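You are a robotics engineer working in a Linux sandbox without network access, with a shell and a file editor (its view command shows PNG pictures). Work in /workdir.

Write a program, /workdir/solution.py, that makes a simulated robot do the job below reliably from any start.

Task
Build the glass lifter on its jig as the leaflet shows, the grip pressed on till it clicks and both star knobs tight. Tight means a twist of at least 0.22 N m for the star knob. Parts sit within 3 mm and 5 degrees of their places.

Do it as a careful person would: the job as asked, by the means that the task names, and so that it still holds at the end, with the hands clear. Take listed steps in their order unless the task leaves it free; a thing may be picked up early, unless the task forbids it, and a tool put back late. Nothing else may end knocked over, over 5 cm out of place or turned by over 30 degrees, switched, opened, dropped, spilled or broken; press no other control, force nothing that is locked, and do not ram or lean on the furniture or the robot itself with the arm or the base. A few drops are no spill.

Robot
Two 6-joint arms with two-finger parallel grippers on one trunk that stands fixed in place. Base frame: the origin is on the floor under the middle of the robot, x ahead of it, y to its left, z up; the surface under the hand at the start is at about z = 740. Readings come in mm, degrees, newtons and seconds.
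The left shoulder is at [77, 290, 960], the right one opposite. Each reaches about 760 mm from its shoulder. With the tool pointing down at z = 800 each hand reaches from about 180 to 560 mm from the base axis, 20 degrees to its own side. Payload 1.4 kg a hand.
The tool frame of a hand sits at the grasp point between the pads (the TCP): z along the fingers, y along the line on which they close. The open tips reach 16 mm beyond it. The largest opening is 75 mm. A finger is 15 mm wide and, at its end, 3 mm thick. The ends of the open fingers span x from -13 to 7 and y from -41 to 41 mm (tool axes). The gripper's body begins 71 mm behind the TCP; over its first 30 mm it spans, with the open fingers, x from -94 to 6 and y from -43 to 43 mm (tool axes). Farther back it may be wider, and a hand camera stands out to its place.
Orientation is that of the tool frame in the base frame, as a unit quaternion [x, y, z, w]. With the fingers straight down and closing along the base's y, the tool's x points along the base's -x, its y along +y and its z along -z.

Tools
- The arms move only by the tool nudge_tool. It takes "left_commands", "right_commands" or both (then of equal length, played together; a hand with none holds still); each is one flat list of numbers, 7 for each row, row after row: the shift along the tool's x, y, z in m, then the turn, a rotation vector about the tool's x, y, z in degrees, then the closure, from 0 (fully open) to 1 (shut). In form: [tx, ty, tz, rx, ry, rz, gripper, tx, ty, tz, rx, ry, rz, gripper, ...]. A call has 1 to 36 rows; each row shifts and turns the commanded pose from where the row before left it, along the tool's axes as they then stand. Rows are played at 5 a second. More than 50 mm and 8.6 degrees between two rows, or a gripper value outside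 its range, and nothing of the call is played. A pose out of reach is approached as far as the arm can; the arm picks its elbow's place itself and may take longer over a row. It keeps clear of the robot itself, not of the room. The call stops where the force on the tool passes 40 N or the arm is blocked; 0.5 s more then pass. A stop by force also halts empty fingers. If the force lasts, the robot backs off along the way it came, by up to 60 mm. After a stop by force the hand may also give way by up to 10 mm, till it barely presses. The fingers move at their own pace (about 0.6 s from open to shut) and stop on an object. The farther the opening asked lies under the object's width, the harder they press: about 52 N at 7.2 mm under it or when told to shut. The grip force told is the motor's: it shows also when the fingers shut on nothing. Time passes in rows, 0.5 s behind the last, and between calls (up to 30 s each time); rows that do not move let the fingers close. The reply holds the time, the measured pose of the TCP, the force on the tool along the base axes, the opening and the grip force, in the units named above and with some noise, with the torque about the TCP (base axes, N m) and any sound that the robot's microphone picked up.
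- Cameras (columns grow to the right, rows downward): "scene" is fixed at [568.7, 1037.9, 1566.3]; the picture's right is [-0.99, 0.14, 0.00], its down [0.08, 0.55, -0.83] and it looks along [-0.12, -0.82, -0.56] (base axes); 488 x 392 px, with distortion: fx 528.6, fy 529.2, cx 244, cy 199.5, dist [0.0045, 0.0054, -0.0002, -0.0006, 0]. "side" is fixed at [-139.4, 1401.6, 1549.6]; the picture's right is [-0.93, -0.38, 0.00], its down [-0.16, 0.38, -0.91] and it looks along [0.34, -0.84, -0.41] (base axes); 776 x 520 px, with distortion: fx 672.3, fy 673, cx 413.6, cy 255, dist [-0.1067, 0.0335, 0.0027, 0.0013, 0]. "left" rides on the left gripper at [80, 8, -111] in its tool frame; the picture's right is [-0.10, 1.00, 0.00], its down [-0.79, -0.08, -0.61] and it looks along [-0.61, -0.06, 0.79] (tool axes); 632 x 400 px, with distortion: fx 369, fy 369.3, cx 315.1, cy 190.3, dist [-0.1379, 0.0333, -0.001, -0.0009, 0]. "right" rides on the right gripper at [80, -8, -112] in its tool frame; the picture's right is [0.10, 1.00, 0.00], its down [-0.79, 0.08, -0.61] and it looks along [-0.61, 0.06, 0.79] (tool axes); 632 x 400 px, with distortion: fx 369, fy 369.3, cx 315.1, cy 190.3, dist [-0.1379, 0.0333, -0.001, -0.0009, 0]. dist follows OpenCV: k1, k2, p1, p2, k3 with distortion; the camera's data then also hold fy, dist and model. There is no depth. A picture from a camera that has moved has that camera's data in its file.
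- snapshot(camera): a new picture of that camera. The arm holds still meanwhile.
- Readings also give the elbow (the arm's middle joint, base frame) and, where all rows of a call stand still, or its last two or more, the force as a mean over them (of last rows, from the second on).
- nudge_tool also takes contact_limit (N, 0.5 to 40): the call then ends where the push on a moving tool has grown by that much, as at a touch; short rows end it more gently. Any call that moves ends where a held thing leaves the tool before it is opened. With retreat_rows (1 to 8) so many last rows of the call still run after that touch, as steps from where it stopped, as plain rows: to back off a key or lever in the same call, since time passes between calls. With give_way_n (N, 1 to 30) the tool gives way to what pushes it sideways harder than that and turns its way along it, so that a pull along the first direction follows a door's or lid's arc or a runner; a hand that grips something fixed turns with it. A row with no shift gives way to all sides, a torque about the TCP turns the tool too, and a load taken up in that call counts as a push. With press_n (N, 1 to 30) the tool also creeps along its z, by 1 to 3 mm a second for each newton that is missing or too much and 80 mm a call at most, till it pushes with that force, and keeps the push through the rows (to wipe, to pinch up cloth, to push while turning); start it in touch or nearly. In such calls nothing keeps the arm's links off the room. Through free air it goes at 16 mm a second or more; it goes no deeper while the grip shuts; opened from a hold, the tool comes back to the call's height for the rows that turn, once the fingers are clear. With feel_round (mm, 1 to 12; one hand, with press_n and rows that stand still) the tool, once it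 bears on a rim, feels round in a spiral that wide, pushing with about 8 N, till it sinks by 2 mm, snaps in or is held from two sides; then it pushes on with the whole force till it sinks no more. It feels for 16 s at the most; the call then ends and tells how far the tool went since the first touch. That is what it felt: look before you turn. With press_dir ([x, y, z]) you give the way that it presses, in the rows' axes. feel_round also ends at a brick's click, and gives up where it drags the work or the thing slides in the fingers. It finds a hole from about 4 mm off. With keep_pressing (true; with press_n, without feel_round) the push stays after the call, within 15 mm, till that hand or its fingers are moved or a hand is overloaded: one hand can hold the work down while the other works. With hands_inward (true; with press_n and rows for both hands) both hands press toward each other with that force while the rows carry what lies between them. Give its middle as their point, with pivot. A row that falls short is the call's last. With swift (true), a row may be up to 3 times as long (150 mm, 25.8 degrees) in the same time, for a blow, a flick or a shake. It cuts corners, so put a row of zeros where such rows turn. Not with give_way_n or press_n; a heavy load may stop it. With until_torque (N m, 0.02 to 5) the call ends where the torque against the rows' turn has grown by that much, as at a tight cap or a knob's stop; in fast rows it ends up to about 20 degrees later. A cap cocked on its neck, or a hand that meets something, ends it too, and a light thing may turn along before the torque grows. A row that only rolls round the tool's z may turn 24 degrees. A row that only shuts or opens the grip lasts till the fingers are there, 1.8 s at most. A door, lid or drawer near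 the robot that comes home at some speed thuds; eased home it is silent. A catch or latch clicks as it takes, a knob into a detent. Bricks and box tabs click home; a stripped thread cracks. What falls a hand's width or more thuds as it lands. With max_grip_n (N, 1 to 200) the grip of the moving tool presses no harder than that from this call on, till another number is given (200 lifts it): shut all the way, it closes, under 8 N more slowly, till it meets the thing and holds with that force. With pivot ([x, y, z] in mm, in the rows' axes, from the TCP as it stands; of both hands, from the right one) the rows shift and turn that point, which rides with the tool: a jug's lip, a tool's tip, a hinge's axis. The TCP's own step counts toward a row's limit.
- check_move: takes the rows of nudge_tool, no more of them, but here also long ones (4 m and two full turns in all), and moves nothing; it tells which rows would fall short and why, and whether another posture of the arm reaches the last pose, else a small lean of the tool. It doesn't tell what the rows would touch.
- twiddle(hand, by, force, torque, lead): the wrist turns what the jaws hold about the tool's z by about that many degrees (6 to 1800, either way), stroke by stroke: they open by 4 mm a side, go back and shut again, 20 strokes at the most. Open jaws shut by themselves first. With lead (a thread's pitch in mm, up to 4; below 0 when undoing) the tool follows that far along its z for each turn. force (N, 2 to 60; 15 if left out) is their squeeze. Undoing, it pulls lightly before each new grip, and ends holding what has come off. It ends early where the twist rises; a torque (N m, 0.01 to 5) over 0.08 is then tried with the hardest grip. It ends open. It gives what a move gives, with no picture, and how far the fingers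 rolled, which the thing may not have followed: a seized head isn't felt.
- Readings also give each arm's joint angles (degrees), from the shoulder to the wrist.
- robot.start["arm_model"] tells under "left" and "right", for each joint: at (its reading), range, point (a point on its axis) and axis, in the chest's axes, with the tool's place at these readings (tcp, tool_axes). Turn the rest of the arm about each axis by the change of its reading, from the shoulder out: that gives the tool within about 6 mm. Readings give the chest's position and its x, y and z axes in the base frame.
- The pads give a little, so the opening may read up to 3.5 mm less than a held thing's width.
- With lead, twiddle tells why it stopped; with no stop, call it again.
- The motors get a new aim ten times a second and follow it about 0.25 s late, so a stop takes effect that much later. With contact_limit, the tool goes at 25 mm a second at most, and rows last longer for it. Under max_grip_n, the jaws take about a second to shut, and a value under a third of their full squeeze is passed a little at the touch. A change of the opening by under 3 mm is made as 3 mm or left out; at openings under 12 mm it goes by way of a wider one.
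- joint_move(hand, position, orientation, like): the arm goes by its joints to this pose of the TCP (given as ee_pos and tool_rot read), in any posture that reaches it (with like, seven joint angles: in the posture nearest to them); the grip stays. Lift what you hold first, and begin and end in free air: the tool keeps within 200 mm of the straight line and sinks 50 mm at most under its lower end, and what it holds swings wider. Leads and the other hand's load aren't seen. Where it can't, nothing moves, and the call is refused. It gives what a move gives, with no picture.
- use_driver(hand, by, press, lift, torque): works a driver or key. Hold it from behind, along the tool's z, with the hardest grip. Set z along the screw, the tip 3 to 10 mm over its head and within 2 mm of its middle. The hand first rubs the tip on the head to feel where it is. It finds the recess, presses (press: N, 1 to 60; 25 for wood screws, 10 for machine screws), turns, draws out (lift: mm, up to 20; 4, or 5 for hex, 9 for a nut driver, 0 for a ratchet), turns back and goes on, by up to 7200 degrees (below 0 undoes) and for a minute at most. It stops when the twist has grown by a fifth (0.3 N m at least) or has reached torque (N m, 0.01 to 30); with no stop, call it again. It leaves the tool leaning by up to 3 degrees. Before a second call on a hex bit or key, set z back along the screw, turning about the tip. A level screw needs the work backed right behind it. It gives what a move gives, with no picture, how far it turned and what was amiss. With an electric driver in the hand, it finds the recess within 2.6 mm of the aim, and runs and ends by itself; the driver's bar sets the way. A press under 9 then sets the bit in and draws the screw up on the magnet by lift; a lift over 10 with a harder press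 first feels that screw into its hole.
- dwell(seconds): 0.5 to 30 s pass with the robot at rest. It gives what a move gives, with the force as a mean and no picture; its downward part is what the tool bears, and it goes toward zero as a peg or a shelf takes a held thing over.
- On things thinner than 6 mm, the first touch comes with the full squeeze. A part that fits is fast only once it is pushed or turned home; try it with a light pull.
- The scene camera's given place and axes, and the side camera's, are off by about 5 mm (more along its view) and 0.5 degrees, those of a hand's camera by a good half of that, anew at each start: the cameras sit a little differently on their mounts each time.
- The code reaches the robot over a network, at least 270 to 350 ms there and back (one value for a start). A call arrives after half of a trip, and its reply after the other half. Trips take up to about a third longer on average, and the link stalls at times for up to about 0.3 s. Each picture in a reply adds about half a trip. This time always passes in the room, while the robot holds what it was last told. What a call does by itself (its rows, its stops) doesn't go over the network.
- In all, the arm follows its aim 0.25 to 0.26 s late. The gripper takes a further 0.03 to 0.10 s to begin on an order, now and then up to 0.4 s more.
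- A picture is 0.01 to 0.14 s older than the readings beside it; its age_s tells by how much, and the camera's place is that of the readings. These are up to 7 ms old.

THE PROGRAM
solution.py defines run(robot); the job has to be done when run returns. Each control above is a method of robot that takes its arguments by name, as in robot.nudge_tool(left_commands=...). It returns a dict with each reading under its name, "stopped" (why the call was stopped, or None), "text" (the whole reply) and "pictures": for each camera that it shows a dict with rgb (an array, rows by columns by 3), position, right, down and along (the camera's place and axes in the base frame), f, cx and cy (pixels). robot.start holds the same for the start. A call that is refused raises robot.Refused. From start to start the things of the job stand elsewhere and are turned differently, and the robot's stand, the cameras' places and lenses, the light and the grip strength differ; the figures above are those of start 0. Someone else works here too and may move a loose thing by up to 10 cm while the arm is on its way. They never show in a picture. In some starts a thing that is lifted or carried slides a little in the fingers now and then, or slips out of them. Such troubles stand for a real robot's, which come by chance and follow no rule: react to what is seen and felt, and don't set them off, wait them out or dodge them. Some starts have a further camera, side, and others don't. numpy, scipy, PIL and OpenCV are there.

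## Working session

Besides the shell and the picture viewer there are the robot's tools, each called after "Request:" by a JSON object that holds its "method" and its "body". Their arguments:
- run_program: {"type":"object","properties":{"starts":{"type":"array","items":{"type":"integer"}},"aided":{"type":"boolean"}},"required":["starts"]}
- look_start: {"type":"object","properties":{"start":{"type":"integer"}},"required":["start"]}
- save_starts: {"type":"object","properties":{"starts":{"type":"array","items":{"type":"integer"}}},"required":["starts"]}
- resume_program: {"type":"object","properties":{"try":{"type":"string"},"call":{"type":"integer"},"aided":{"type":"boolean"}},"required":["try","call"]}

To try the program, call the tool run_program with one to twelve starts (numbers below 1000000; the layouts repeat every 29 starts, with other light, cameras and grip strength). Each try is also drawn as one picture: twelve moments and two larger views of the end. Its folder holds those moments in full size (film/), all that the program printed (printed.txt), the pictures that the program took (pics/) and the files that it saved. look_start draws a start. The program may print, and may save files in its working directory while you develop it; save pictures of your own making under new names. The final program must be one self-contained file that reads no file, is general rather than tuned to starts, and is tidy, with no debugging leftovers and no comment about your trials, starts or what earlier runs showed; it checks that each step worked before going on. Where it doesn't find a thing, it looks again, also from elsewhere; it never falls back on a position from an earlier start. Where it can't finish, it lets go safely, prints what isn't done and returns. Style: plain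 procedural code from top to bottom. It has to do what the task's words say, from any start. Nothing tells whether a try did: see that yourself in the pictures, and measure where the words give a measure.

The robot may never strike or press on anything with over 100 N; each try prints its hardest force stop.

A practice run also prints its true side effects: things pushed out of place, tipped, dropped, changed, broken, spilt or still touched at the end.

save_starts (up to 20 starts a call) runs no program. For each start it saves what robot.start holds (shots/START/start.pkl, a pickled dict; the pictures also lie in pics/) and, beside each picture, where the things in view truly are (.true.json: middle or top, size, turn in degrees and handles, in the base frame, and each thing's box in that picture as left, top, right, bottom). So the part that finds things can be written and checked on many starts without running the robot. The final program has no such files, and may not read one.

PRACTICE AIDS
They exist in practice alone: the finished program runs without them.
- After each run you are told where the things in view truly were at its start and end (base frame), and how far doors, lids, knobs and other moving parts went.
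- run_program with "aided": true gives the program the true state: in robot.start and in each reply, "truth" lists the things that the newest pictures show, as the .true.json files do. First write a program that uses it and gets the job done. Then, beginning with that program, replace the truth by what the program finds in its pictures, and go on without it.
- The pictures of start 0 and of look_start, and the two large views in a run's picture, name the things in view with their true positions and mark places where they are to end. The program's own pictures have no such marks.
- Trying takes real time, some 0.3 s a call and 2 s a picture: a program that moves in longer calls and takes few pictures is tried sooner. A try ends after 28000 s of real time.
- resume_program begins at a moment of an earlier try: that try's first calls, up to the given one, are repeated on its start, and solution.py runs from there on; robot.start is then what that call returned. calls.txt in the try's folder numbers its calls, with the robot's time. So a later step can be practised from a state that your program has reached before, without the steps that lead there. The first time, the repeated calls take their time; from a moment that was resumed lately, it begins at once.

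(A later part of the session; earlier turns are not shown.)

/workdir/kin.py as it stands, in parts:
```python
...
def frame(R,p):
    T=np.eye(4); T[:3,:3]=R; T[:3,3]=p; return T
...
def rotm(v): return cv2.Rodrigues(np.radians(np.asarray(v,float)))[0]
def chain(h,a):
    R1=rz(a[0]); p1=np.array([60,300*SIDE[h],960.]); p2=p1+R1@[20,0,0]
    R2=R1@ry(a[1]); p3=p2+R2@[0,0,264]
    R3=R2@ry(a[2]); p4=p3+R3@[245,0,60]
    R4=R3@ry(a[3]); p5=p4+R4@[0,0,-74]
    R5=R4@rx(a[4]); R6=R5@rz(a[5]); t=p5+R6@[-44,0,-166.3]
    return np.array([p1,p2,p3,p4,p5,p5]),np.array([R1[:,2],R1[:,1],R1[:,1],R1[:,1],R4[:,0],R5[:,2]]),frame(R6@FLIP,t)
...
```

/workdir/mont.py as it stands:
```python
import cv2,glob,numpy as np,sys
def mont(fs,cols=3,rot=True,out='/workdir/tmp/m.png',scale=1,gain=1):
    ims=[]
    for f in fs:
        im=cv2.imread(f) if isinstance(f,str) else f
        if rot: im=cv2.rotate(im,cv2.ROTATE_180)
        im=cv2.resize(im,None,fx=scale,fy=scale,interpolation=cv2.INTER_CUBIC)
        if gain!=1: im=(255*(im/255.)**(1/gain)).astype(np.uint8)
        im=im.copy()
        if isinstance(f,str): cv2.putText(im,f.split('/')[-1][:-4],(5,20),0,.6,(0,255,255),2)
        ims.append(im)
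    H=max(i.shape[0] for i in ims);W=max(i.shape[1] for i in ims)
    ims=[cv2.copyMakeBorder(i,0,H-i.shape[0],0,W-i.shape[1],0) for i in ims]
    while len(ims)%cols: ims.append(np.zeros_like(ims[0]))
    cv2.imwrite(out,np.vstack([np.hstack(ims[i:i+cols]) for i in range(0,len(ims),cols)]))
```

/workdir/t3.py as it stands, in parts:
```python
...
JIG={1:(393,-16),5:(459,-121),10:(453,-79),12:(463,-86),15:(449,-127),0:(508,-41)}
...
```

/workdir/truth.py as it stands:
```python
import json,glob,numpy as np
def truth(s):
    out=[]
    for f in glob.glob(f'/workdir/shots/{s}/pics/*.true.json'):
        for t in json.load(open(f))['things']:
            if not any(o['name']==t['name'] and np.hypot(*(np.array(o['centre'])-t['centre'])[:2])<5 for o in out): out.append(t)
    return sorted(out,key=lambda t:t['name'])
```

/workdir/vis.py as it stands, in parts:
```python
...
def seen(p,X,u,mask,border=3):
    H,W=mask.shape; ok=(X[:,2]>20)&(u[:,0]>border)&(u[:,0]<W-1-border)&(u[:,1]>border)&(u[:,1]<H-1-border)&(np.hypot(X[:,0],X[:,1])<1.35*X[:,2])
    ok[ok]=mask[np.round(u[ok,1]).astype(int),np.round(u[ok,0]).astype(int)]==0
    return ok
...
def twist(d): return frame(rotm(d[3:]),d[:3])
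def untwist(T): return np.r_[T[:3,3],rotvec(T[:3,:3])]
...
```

View /workdir/tmp/m.png

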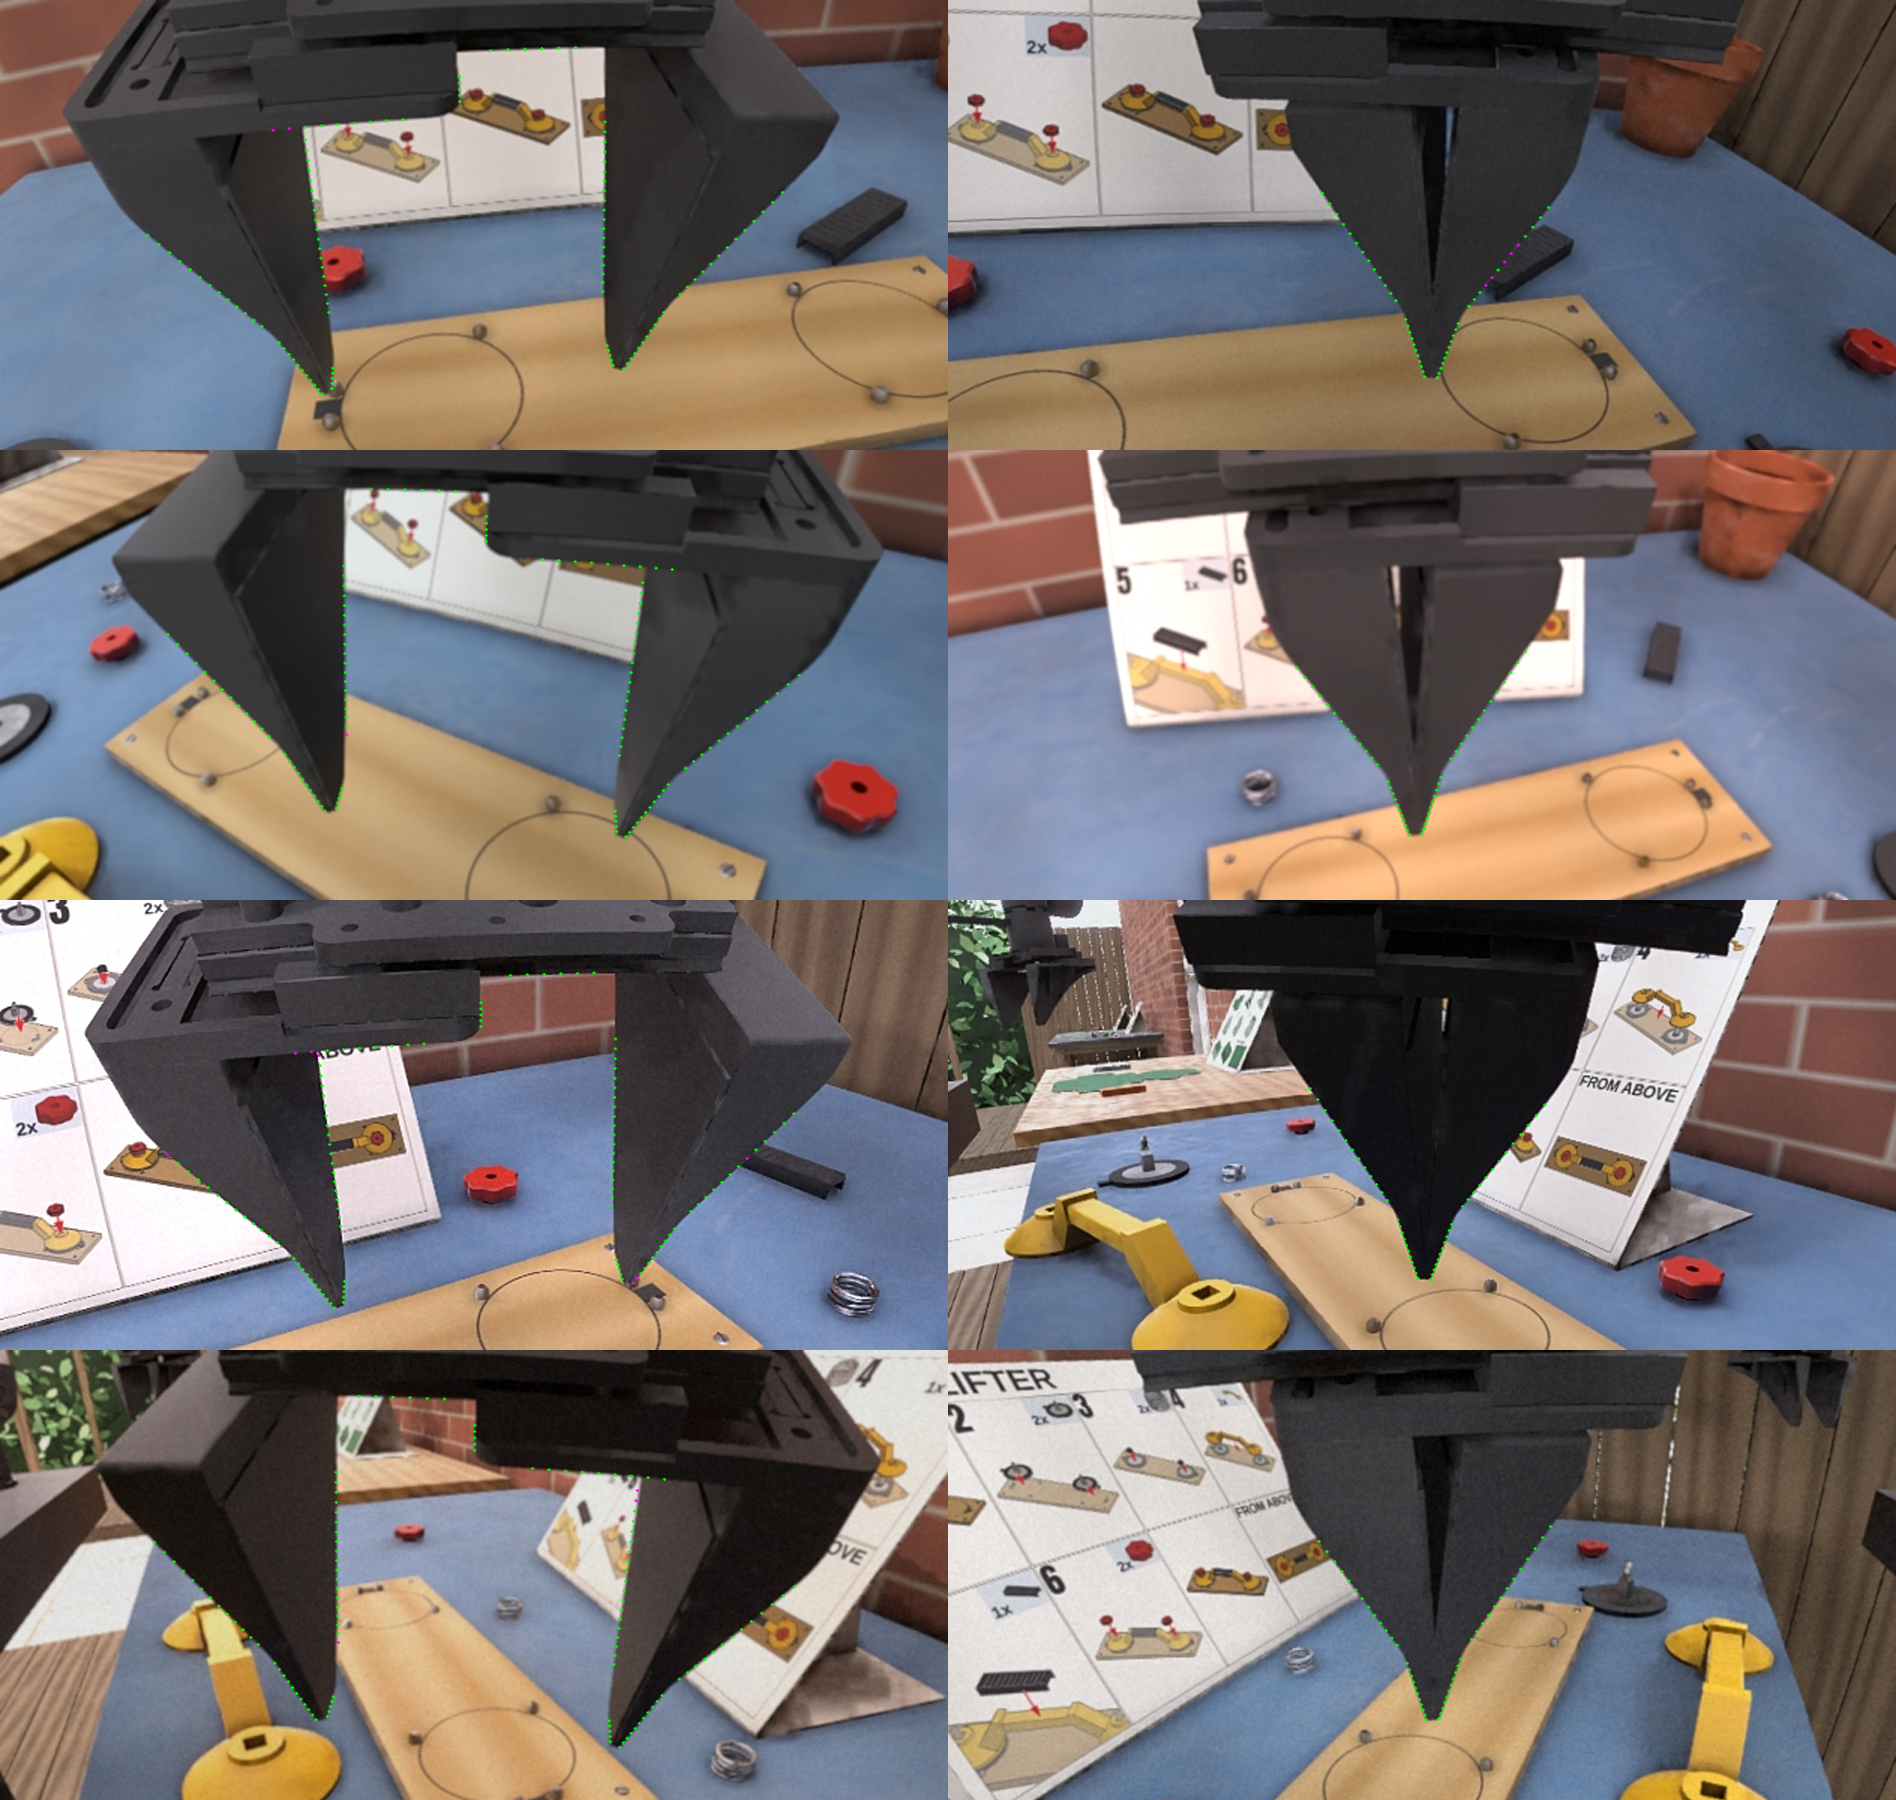

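```bash
cd /workdir; cat > t8.py <<'EOF'
exec(open('t3.py').read().split("def run")[0])
MM=pickle.load(open('tmp/mounts2.pkl','rb'))
SAG=np.array([0,.06,.25,.55,0,0]); PLAY=np.array([.17,.09,.04,.08,.12,.07])
def run(st,terms,tilt=0,base=0,sig=3,show=True):
    Os=[o for o in O if o['st']==st]
    n=18+6*len(terms); N=6+2*n
    x=np.zeros(N); prior=np.r_[100,100,3,tilt+1e-4,tilt+1e-4,100,np.tile([3]*6+[.3,.3,.3,.1,.1,.1]+list(np.array([3,3,3,1,1,1e-4])*(base+1e-4))+[sig]*(n-18),2)]
    for it in range(6):
        Jg=frame(rotm(x[3:6])@rz(90),np.array([*JIG[st],752])+x[:3]); A=np.diag(1/prior**2); b=-x/prior**2; E=[]; cost=0
        for o in Os:
            k=6 if o['h']=='left' else 6+n; a=x[k:k+n]
            F=[f(o) for f in terms]
            dq=a[:6]+SAG*o['g']-PLAY*o['dir']+sum(a[18+6*i:24+6*i]*F[i] for i in range(len(terms)))
            P,Ax,T=chain(o['h'],o['q']+dq); B=frame(np.eye(3),P[0])@twist(a[12:18])@frame(np.eye(3),-P[0]); C=B@T@MM[st,o['h']]@twist(a[6:12])
            e=untwist(inv(C)@Jg@inv(o['T']))
            Rt=C[:3,:3].T; col=lambda Ax,P:np.vstack([Rt@(np.radians(1)*np.cross(Ax,C[:3,3]-P).T),Rt@Ax.T]); Jq=col(Ax,P)
            J=np.zeros((6,N)); J[:,k:k+6]=Jq; J[:,k+6:k+12]=np.eye(6); J[:3,k+12:k+15]=Rt; J[:,k+15:k+18]=col(np.eye(3),P[0])
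            for i in range(len(terms)): J[:,k+18+6*i:k+24+6*i]=Jq*F[i]
            J[:3,:3]=-Rt; J[:,3:6]=-col(np.eye(3),Jg[:3,3])
            T=o['T']; Ad=np.zeros((6,6)); Ad[:3,:3]=Ad[3:,3:]=T[:3,:3]; Ad[:3,3:]=np.radians(1)*np.cross(T[:3,3],T[:3,:3].T).T
            S=Ad@np.linalg.inv(o['H']+1e-6*np.eye(6))@Ad.T*4+Jq@Jq.T*.1**2+np.diag([.2,.2,.2,.02,.02,.02])**2
            W=np.linalg.inv(S); c=e@W@e; W=W/(1+c/30); cost+=30*np.log(1+c/30)
            A+=J.T@W@J; b+=J.T@W@e; E.append(np.r_[untwist(inv(C@o['T'])@Jg),np.linalg.solve(Jq,e)]); o['res']=E[-1][6:]
        x+=np.linalg.solve(A,b)
    E=np.array(E)
    print(st,'cost %.2f'%(cost/len(Os)),'rms at jig',np.sqrt((E[:,:6]**2).mean(0)),'joint',np.median(np.abs(E[:,6:]),0)*1.48,'jig',x[:6])
    if show:
        for a in(x[6:6+n],x[6+n:]): print('   ',*a.reshape(-1,6))
    return x
for st in JIG:
    run(st,[],show=0); run(st,[],1,show=0); run(st,[],1,1); run(st,[lambda o:o['q']/100],1); run(st,[lambda o:np.sin(np.radians(o['q'])),lambda o:np.cos(np.radians(o['q']))],1,sig=1,show=0);print()
EOF
python t8.py
```

```text
1 cost 2.56 rms at jig [0.76 0.7  0.78 0.33 0.12 0.13] joint [0.12 0.2  0.4  0.36 0.24 0.18] jig [ 15.46 -11.37  -2.87  -0.     0.     0.7 ]
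1 cost 1.80 rms at jig [0.66 0.64 0.64 0.26 0.11 0.11] joint [0.1  0.22 0.34 0.36 0.14 0.14] jig [ 13.32 -11.99  -3.95  -0.18   0.57   0.71]
1 cost 1.64 rms at jig [0.61 0.61 0.61 0.26 0.11 0.11] joint [0.1  0.22 0.31 0.29 0.15 0.14] jig [ 15.09 -11.73  -0.88  -0.05   0.15   0.7 ]
    [ 0.78 -0.42 -0.39 -0.81 -0.56 -0.21] [ 0.13  0.09 -0.13  0.11 -0.01 -0.05] [ 0.11 -0.91  0.26  0.21 -0.58  0.  ]
    [ 0.49 -0.41 -1.09 -1.55 -0.5   0.57] [-0.07 -0.01 -0.35  0.08  0.01  0.03] [-0.12  0.92  0.63  0.   -0.16  0.  ]
1 cost 1.40 rms at jig [0.54 0.61 0.59 0.26 0.11 0.1 ] joint [0.11 0.22 0.32 0.29 0.16 0.12] jig [ 12.59 -12.04  -6.09  -0.16   0.79   0.63]
    [ 0.66  0.1  -0.34 -1.12 -0.57 -0.22] [ 0.14 -0.   -0.06  0.09  0.01 -0.04] [ 0. -0. -0.  0. -0.  0.] [-0.12 -0.6  -0.24 -0.14 -0.49 -0.05]
    [ 0.65  0.17 -1.16 -1.5  -0.33  0.36] [-0.01 -0.06 -0.18  0.08  0.01  0.01] [-0.  0.  0.  0.  0.  0.] [-0.14 -0.17  0.28  0.22 -1.    0.04]
1 cost 1.32 rms at jig [0.52 0.59 0.54 0.26 0.11 0.1 ] joint [0.11 0.21 0.31 0.29 0.16 0.13] jig [ 12.74 -12.21  -5.86  -0.16   0.78   0.62]

5 cost 2.78 rms at jig [0.88 0.95 0.62 0.26 0.15 0.14] joint [0.13 0.3  0.46 0.42 0.18 0.19] jig [  1.25 -15.23   0.28   0.     0.    -1.14]
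5 cost 2.61 rms at jig [0.86 0.95 0.58 0.24 0.14 0.14] joint [0.12 0.23 0.48 0.39 0.19 0.18] jig [  0.39 -14.7   -0.86   0.01   0.28  -1.09]
5 cost 2.20 rms at jig [0.86 0.87 0.57 0.24 0.11 0.13] joint [0.1  0.21 0.43 0.4  0.14 0.17] jig [  0.35 -13.44  -0.16  -0.01   0.18  -0.92]
    [-0.01 -1.05 -1.47 -2.32 -1.87  0.13] [ 0.17  0.01 -0.07  0.09 -0.05 -0.09] [-0.19  2.28 -0.17  0.33  0.1  -0.  ]
    [-1.89 -0.62 -0.61 -1.    3.36 -0.77] [-0.14  0.07 -0.28  0.08  0.02  0.06] [ 0.19 -2.27  0.33 -0.06 -0.4  -0.  ]
5 cost 2.10 rms at jig [0.73 0.83 0.61 0.24 0.12 0.11] joint [0.1  0.25 0.43 0.42 0.17 0.17] jig [ -2.76 -14.06  -0.88  -0.02   0.52  -1.04]
    [ 0.03 -1.02 -0.77 -2.44 -1.97 -0.  ] [ 0.22 -0.03 -0.17 -0.   -0.07 -0.12] [-0.  0. -0. -0.  0.  0.] [ 0.08 -0.26 -0.47 -0.06 -1.14  0.08]
    [-2.26 -1.28 -0.21 -0.97  3.31 -0.59] [-0.24 -0.04 -0.31 -0.02 -0.01  0.07] [ 0. -0.  0.  0. -0. -0.] [ 0.47  0.13 -0.63 -0.82 -0.68  0.2 ]
5 cost 1.97 rms at jig [0.69 0.8  0.59 0.23 0.12 0.11] joint [0.1  0.26 0.43 0.41 0.16 0.19] jig [ -2.66 -13.83  -0.63  -0.01   0.49  -1.02]

10 cost 2.85 rms at jig [0.8  0.7  0.84 0.28 0.18 0.13] joint [0.13 0.29 0.45 0.39 0.23 0.25] jig [ 2.91 -6.51 -0.46  0.    0.   -0.39]
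10 cost 1.77 rms at jig [0.69 0.64 0.54 0.22 0.13 0.1 ] joint [0.1  0.23 0.38 0.35 0.17 0.16] jig [ 0.2  -5.55 -4.05  0.06  0.81 -0.27]
10 cost 1.57 rms at jig [0.66 0.65 0.52 0.22 0.11 0.09] joint [0.1  0.2  0.38 0.37 0.16 0.16] jig [ 1.86 -5.49 -0.52 -0.04  0.31 -0.27]
    [ 0.5  -0.91 -0.76 -0.93 -2.12  1.31] [ 0.1   0.08  0.08  0.   -0.02 -0.05] [ 0.04  0.07  0.12  0.35 -0.07  0.  ]
    [-0.06  0.14 -1.32  0.19 -0.78  2.6 ] [ 0.01 -0.11 -0.38  0.11  0.03  0.02] [-0.04 -0.06  0.4  -0.23 -0.64 -0.  ]
10 cost 1.46 rms at jig [0.63 0.62 0.52 0.21 0.11 0.1 ] joint [0.09 0.22 0.36 0.32 0.14 0.15] jig [-1.47 -6.33 -5.21  0.03  1.02 -0.33]
    [ 0.23 -0.09 -0.8  -0.98 -2.18  1.41] [ 0.1   0.11  0.11 -0.02 -0.01 -0.04] [0. 0. 0. 0. 0. 0.] [-0.28 -0.29 -0.19 -0.18 -1.09 -0.01]
    [-0.19 -0.02 -1.05  0.15 -0.85  2.65] [-0.05 -0.17 -0.26  0.08  0.01  0.02] [ 0. -0.  0. -0. -0. -0.] [ 0.23  0.18 -0.03 -0.19 -0.68  0.09]
10 cost 1.42 rms at jig [0.63 0.6  0.52 0.21 0.1  0.1 ] joint [0.09 0.21 0.37 0.31 0.15 0.14] jig [-1.38 -6.51 -5.12  0.01  1.   -0.34]

12 cost 2.53 rms at jig [0.66 0.73 0.59 0.24 0.14 0.14] joint [0.11 0.27 0.49 0.4  0.16 0.18] jig [-10.05  -3.24  -0.86  -0.     0.    -1.05]
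12 cost 1.70 rms at jig [0.54 0.7  0.53 0.21 0.12 0.12] joint [0.1  0.24 0.53 0.5  0.11 0.13] jig [-12.22  -2.49  -2.76  -0.04   0.62  -0.88]
12 cost 1.45 rms at jig [0.52 0.61 0.51 0.18 0.12 0.12] joint [0.11 0.23 0.36 0.32 0.11 0.12] jig [-10.26  -2.51  -0.14  -0.03   0.25  -0.89]
    [-0.3  -0.69 -1.14 -0.93 -1.66 -2.49] [ 0.24  0.18  0.02  0.15 -0.05 -0.11] [-0.09 -1.92 -0.03  0.19 -0.13 -0.  ]
    [-0.62 -0.72 -0.68  0.57 -1.39  2.91] [-0.05 -0.11 -0.41  0.15  0.05  0.05] [ 0.09  1.92  0.17 -0.07 -0.22 -0.  ]
12 cost 1.35 rms at jig [0.48 0.6  0.58 0.18 0.11 0.12] joint [0.1  0.19 0.44 0.36 0.12 0.09] jig [-13.2   -2.    -5.2   -0.02   0.85  -0.84]
    [-0.55 -0.05 -1.05 -0.99 -1.77 -2.22] [ 0.14  0.17  0.14  0.16 -0.05 -0.07] [-0. -0.  0. -0. -0. -0.] [-0.21 -0.14  0.1   0.35 -0.7  -0.05]
    [-0.27 -0.19 -0.73  0.62 -1.29  2.6 ] [ 0.05 -0.13 -0.14  0.12  0.04  0.01] [ 0.  0.  0.  0. -0. -0.] [-0.17  0.01  0.42  0.44 -1.07  0.05]
12 cost 1.30 rms at jig [0.49 0.58 0.55 0.18 0.11 0.11] joint [0.1  0.18 0.43 0.35 0.11 0.1 ] jig [-13.1   -1.91  -5.01  -0.02   0.83  -0.83]

15 cost 3.26 rms at jig [0.83 0.82 0.76 0.28 0.18 0.14] joint [0.15 0.25 0.54 0.45 0.28 0.23] jig [-0.26 -8.55 -0.86  0.    0.   -0.57]
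15 cost 1.96 rms at jig [0.74 0.79 0.63 0.21 0.11 0.12] joint [0.13 0.19 0.38 0.28 0.15 0.18] jig [-2.8  -7.25 -4.12 -0.03  0.81 -0.38]
15 cost 1.47 rms at jig [0.71 0.57 0.52 0.17 0.11 0.12] joint [0.12 0.18 0.33 0.3  0.13 0.17] jig [ 0.03 -6.52 -0.12  0.07  0.3  -0.52]
    [-0.68 -1.15 -1.14  0.37  0.64 -3.19] [ 0.07  0.18  0.12  0.14  0.01 -0.01] [-0.1  -2.9  -0.61  0.57  0.07 -0.  ]
    [-0.33 -0.08 -0.83  1.14 -1.09  2.3 ] [ 0.01  0.03 -0.31  0.1   0.09  0.07] [ 0.1   2.91  0.73  0.12 -0.46 -0.  ]
15 cost 1.48 rms at jig [0.66 0.61 0.52 0.18 0.1  0.12] joint [0.12 0.21 0.36 0.32 0.12 0.17] jig [-3.03 -7.74 -6.27 -0.05  0.99 -0.44]
    [-1.26  0.42 -1.28  0.12  0.47 -2.73] [-0.12  0.29  0.34  0.16  0.01  0.06] [-0. -0.  0. -0. -0. -0.] [-0.61 -0.35  0.26  0.52 -1.18 -0.13]
    [-0.07  0.26 -0.92  1.16 -0.97  2.11] [ 0.12 -0.02  0.05  0.09  0.07  0.02] [ 0.  0.  0. -0. -0. -0.] [-0.03 -0.16  0.26  0.01 -0.68  0.06]
15 cost 1.41 rms at jig [0.64 0.59 0.51 0.18 0.1  0.11] joint [0.11 0.21 0.38 0.32 0.12 0.15] jig [-2.86 -7.84 -6.09 -0.06  0.95 -0.44]

0 cost 2.10 rms at jig [0.88 0.64 0.73 0.17 0.15 0.12] joint [0.1  0.2  0.33 0.31 0.16 0.16] jig [-0.08  1.62  0.71  0.    0.   -1.  ]
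0 cost 1.69 rms at jig [0.78 0.64 0.58 0.15 0.13 0.11] joint [0.09 0.2  0.31 0.27 0.12 0.15] jig [-1.5   2.09 -1.58  0.06  0.39 -0.97]
0 cost 1.52 rms at jig [0.77 0.59 0.59 0.15 0.12 0.1 ] joint [0.09 0.15 0.31 0.29 0.11 0.13] jig [-1.62  2.79 -0.33  0.11  0.22 -0.91]
    [-0.15 -0.74 -1.12 -1.47 -1.43  5.03] [ 0.25 -0.08 -0.12  0.13 -0.05 -0.12] [-0.12  1.78 -0.11  0.19 -0.27 -0.  ]
    [-1.18 -0.43 -0.95  0.19  0.54 -0.55] [-0.05  0.02 -0.24  0.19  0.09  0.09] [ 0.13 -1.78  0.44 -0.01 -0.23 -0.  ]
0 cost 1.35 rms at jig [0.72 0.56 0.58 0.16 0.11 0.1 ] joint [0.09 0.18 0.29 0.3  0.11 0.12] jig [-3.86  2.52 -2.9   0.04  0.57 -0.9 ]
    [ 0.05 -0.85 -0.4  -1.83 -1.4   4.91] [ 0.27 -0.06 -0.13  0.08 -0.07 -0.15] [-0.  0.  0. -0.  0.  0.] [ 0.33 -0.44 -0.6  -0.04 -0.41  0.15]
    [-1.39 -0.53 -0.64  0.09  0.53 -0.39] [-0.16 -0.01 -0.2   0.08  0.07  0.11] [ 0. -0.  0.  0. -0. -0.] [ 0.24 -0.27 -0.48 -0.53 -0.62  0.22]
0 cost 1.27 rms at jig [0.7  0.52 0.56 0.15 0.11 0.1 ] joint [0.08 0.18 0.28 0.31 0.1  0.13] jig [-3.85  2.61 -2.86  0.03  0.58 -0.89]
```

```bash
cd /workdir; python - <<'EOF'
from truth import *
import pickle
for s in range(20):
    T=truth(s); pots=[t for t in T if t['name'].split()[-1] not in('pad','spring','knob','grip','body')]
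    parts=[t for t in T if t not in pots]
    print(s,[(t['name'],t['centre'],t['size'],t['yaw'],round(min(np.hypot(*(np.array(o['centre'])-t['centre'])[:2]) for o in parts))) for t in pots])
for st in(0,5,10,15):
    L=pickle.load(open(f'runs/006_start{st}/log.pkl','rb')); seen={}
    for n,k,r in L:
        for t in r.get('truth') or []:
            if t['name'].split()[-1] not in('pad','spring','knob','grip','body'): seen[t['name']]=(t['centre'],t['size'],t['yaw'])
    print(st,seen)
print(L[0][2].keys()); print(L[0][2]['text'][:1500]); print(L[3][2]['text'])
EOF
```

```text
0 []
1 [('leaflet', [690.0, 65.0, 873.0], [420.0, 193.0, 265.0], -94.0, 182)]
2 [('leaflet', [691.0, -219.0, 873.0], [420.0, 193.0, 265.0], -92.0, 183)]
3 []
4 []
5 []
6 [('leaflet', [718.0, -222.0, 873.0], [420.0, 193.0, 265.0], -99.0, 201)]
7 []
8 [('leaflet', [728.0, -70.0, 873.0], [420.0, 193.0, 265.0], -89.0, 244)]
9 [('leaflet', [611.0, -128.0, 873.0], [420.0, 193.0, 265.0], -91.0, 230)]
10 []
11 []
12 [('leaflet', [697.0, 23.0, 873.0], [420.0, 193.0, 265.0], -91.0, 269)]
13 [('leaflet', [702.0, -49.0, 873.0], [420.0, 193.0, 265.0], -94.0, 201)]
14 []
15 []
16 []
17 []
18 []
19 []
0 {'leaflet': ([805.0, 5.0, 873.0], [420.0, 193.0, 265.0], -92.0), 'clay plant pot': ([865.0, -550.0, 810.0], [155.0, 155.0, 140.0], -90.0)}
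5 {'leaflet': ([733.0, -31.0, 873.0], [420.0, 193.0, 265.0], -89.0)}
10 {'leaflet': ([736.0, -40.0, 873.0], [420.0, 193.0, 265.0], -101.0)}
15 {'leaflet': ([752.0, -108.0, 873.0], [420.0, 193.0, 265.0], -100.0)}
dict_keys(['stopped', 'text', 'time', 'left_ee_pos', 'left_tool_rot', 'left_force', 'left_ft_torque', 'left_width', 'left_grip_force', 'left_joint angles', 'left_elbow', 'right_ee_pos', 'right_tool_rot', 'right_force', 'right_ft_torque', 'right_width', 'right_grip_force', 'right_joint angles', 'right_elbow', 'chest position', 'chest axes', 'truth', 'pictures', 'arm_model'])
time: 0.0
left_ee_pos: [270.5, 52.6, 958.2]
left_tool_rot: [0.007, 1.0, 0.002, 0.012]
left_force: [-0.1, 0.4, 0.4]
left_ft_torque: [0.0, -0.02, 0.01]
left_width: 74.9
left_grip_force: 0.0
left_joint angles: [44.8, 17.6, 0.0, 88.9, 72.6, 91.1, 43.9]
left_elbow: [131.0, 230.0, 1211.9]
right_ee_pos: [298.1, -149.7, 982.5]
right_tool_rot: [-0.006, 1.0, 0.01, 0.002]
right_force: [-0.4, 0.0, 0.0]
right_ft_torque: [-0.01, 0.02, -0.03]
right_width: 74.9
right_grip_force: 0.0
right_joint angles: [27.6, 9.7, 0.0, 93.4, 76.1, 89.1, 26.9]
right_elbow: [116.9, -269.8, 1220.2]
chest position: [0.1, -0.0, 960.0]
chest axes: [[1.0, 0.0, 0.0], [0.0, 1.0, 0.0], [0.0, 0.0, 1.0]]
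time: 8.4
left_ee_pos: [329.8, 252.5, 926.9]
left_tool_rot: [0.003, 1.0, 0.005, -0.013]
left_force: [2.4, -0.1, 1.2]
left_mean force: [2.01, -0.36, 0.67]
left_ft_torque: [0.02, 0.0, 0.0]
left_width: 74.9
left_grip_force: 0.1
left_joint angles: [8.8, 12.5, 0.0, 103.1, 66.0, 90.4, 8.5]
left_elbow: [136.0, 288.0, 1217.9]
right_ee_pos: [229.3, -519.5, 938.5]
right_tool_rot: [0.349, 0.937, -0.006, 0.003]
right_force: [0.5, 0.0, 0.8]
right_mean force: [-0.19, 0.14, 0.52]
right_ft_torque: [0.01, 0.01, -0.07]
right_width: 74.9
right_grip_force: 0.1
right_joint angles: [-50.6, 10.6, 0.0, 102.3, 66.4, 90.4, -9.7]
right_elbow: [104.0, -353.0, 1218.9]
left joints allow a turn about the tool's z of: [130.0, -110.0]
chest position: [0.1, -0.0, 960.0]
chest axes: [[1.0, 0.0, 0.0], [0.0, 1.0, 0.0], [0.0, 0.0, 1.0]]
```

Request:
{"method": "look_start", "body": {"start": 16}}

```text
time: 0.0
left_ee_pos: [255.8, 92.3, 1024.0]
left_tool_rot: [0.007, 1.0, -0.015, 0.004]
left_force: [-0.6, -0.2, -0.8]
left_ft_torque: [-0.01, 0.04, 0.0]
left_width: 75.0
left_grip_force: 0.0
left_joint angles: [40.5, 9.4, 0.0, 84.3, 84.8, 89.1, 39.7]
left_elbow: [107.8, 259.0, 1220.0]
right_ee_pos: [260.9, -460.0, 980.5]
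right_tool_rot: [0.008, 1.0, -0.002, -0.018]
right_force: [0.9, 0.4, -0.7]
right_ft_torque: [0.03, -0.03, 0.02]
right_width: 75.0
right_grip_force: 0.1
right_joint angles: [-32.6, 6.0, 0.0, 98.6, 77.1, 91.3, -31.7]
right_elbow: [99.8, -326.0, 1223.2]
chest position: [0.1, 0.2, 960.1]
chest axes: [[1.0, 0.0004, 0.0], [-0.0004, 1.0, 0.0], [0.0, 0.0, 1.0]]
pictures: runs/007_start16/pics/000_scene.png, runs/007_start16/pics/000_right.png, runs/007_start16/pics/000_left.png, runs/007_start16/pics/000_side.png
```

```bash
cd /workdir; python -c "
from mont import mont
mont(['runs/007_start16/pics/000_scene.png','runs/007_start16/pics/000_side.png'],1,False,scale=1.6)"
```

```text
(no output)
```

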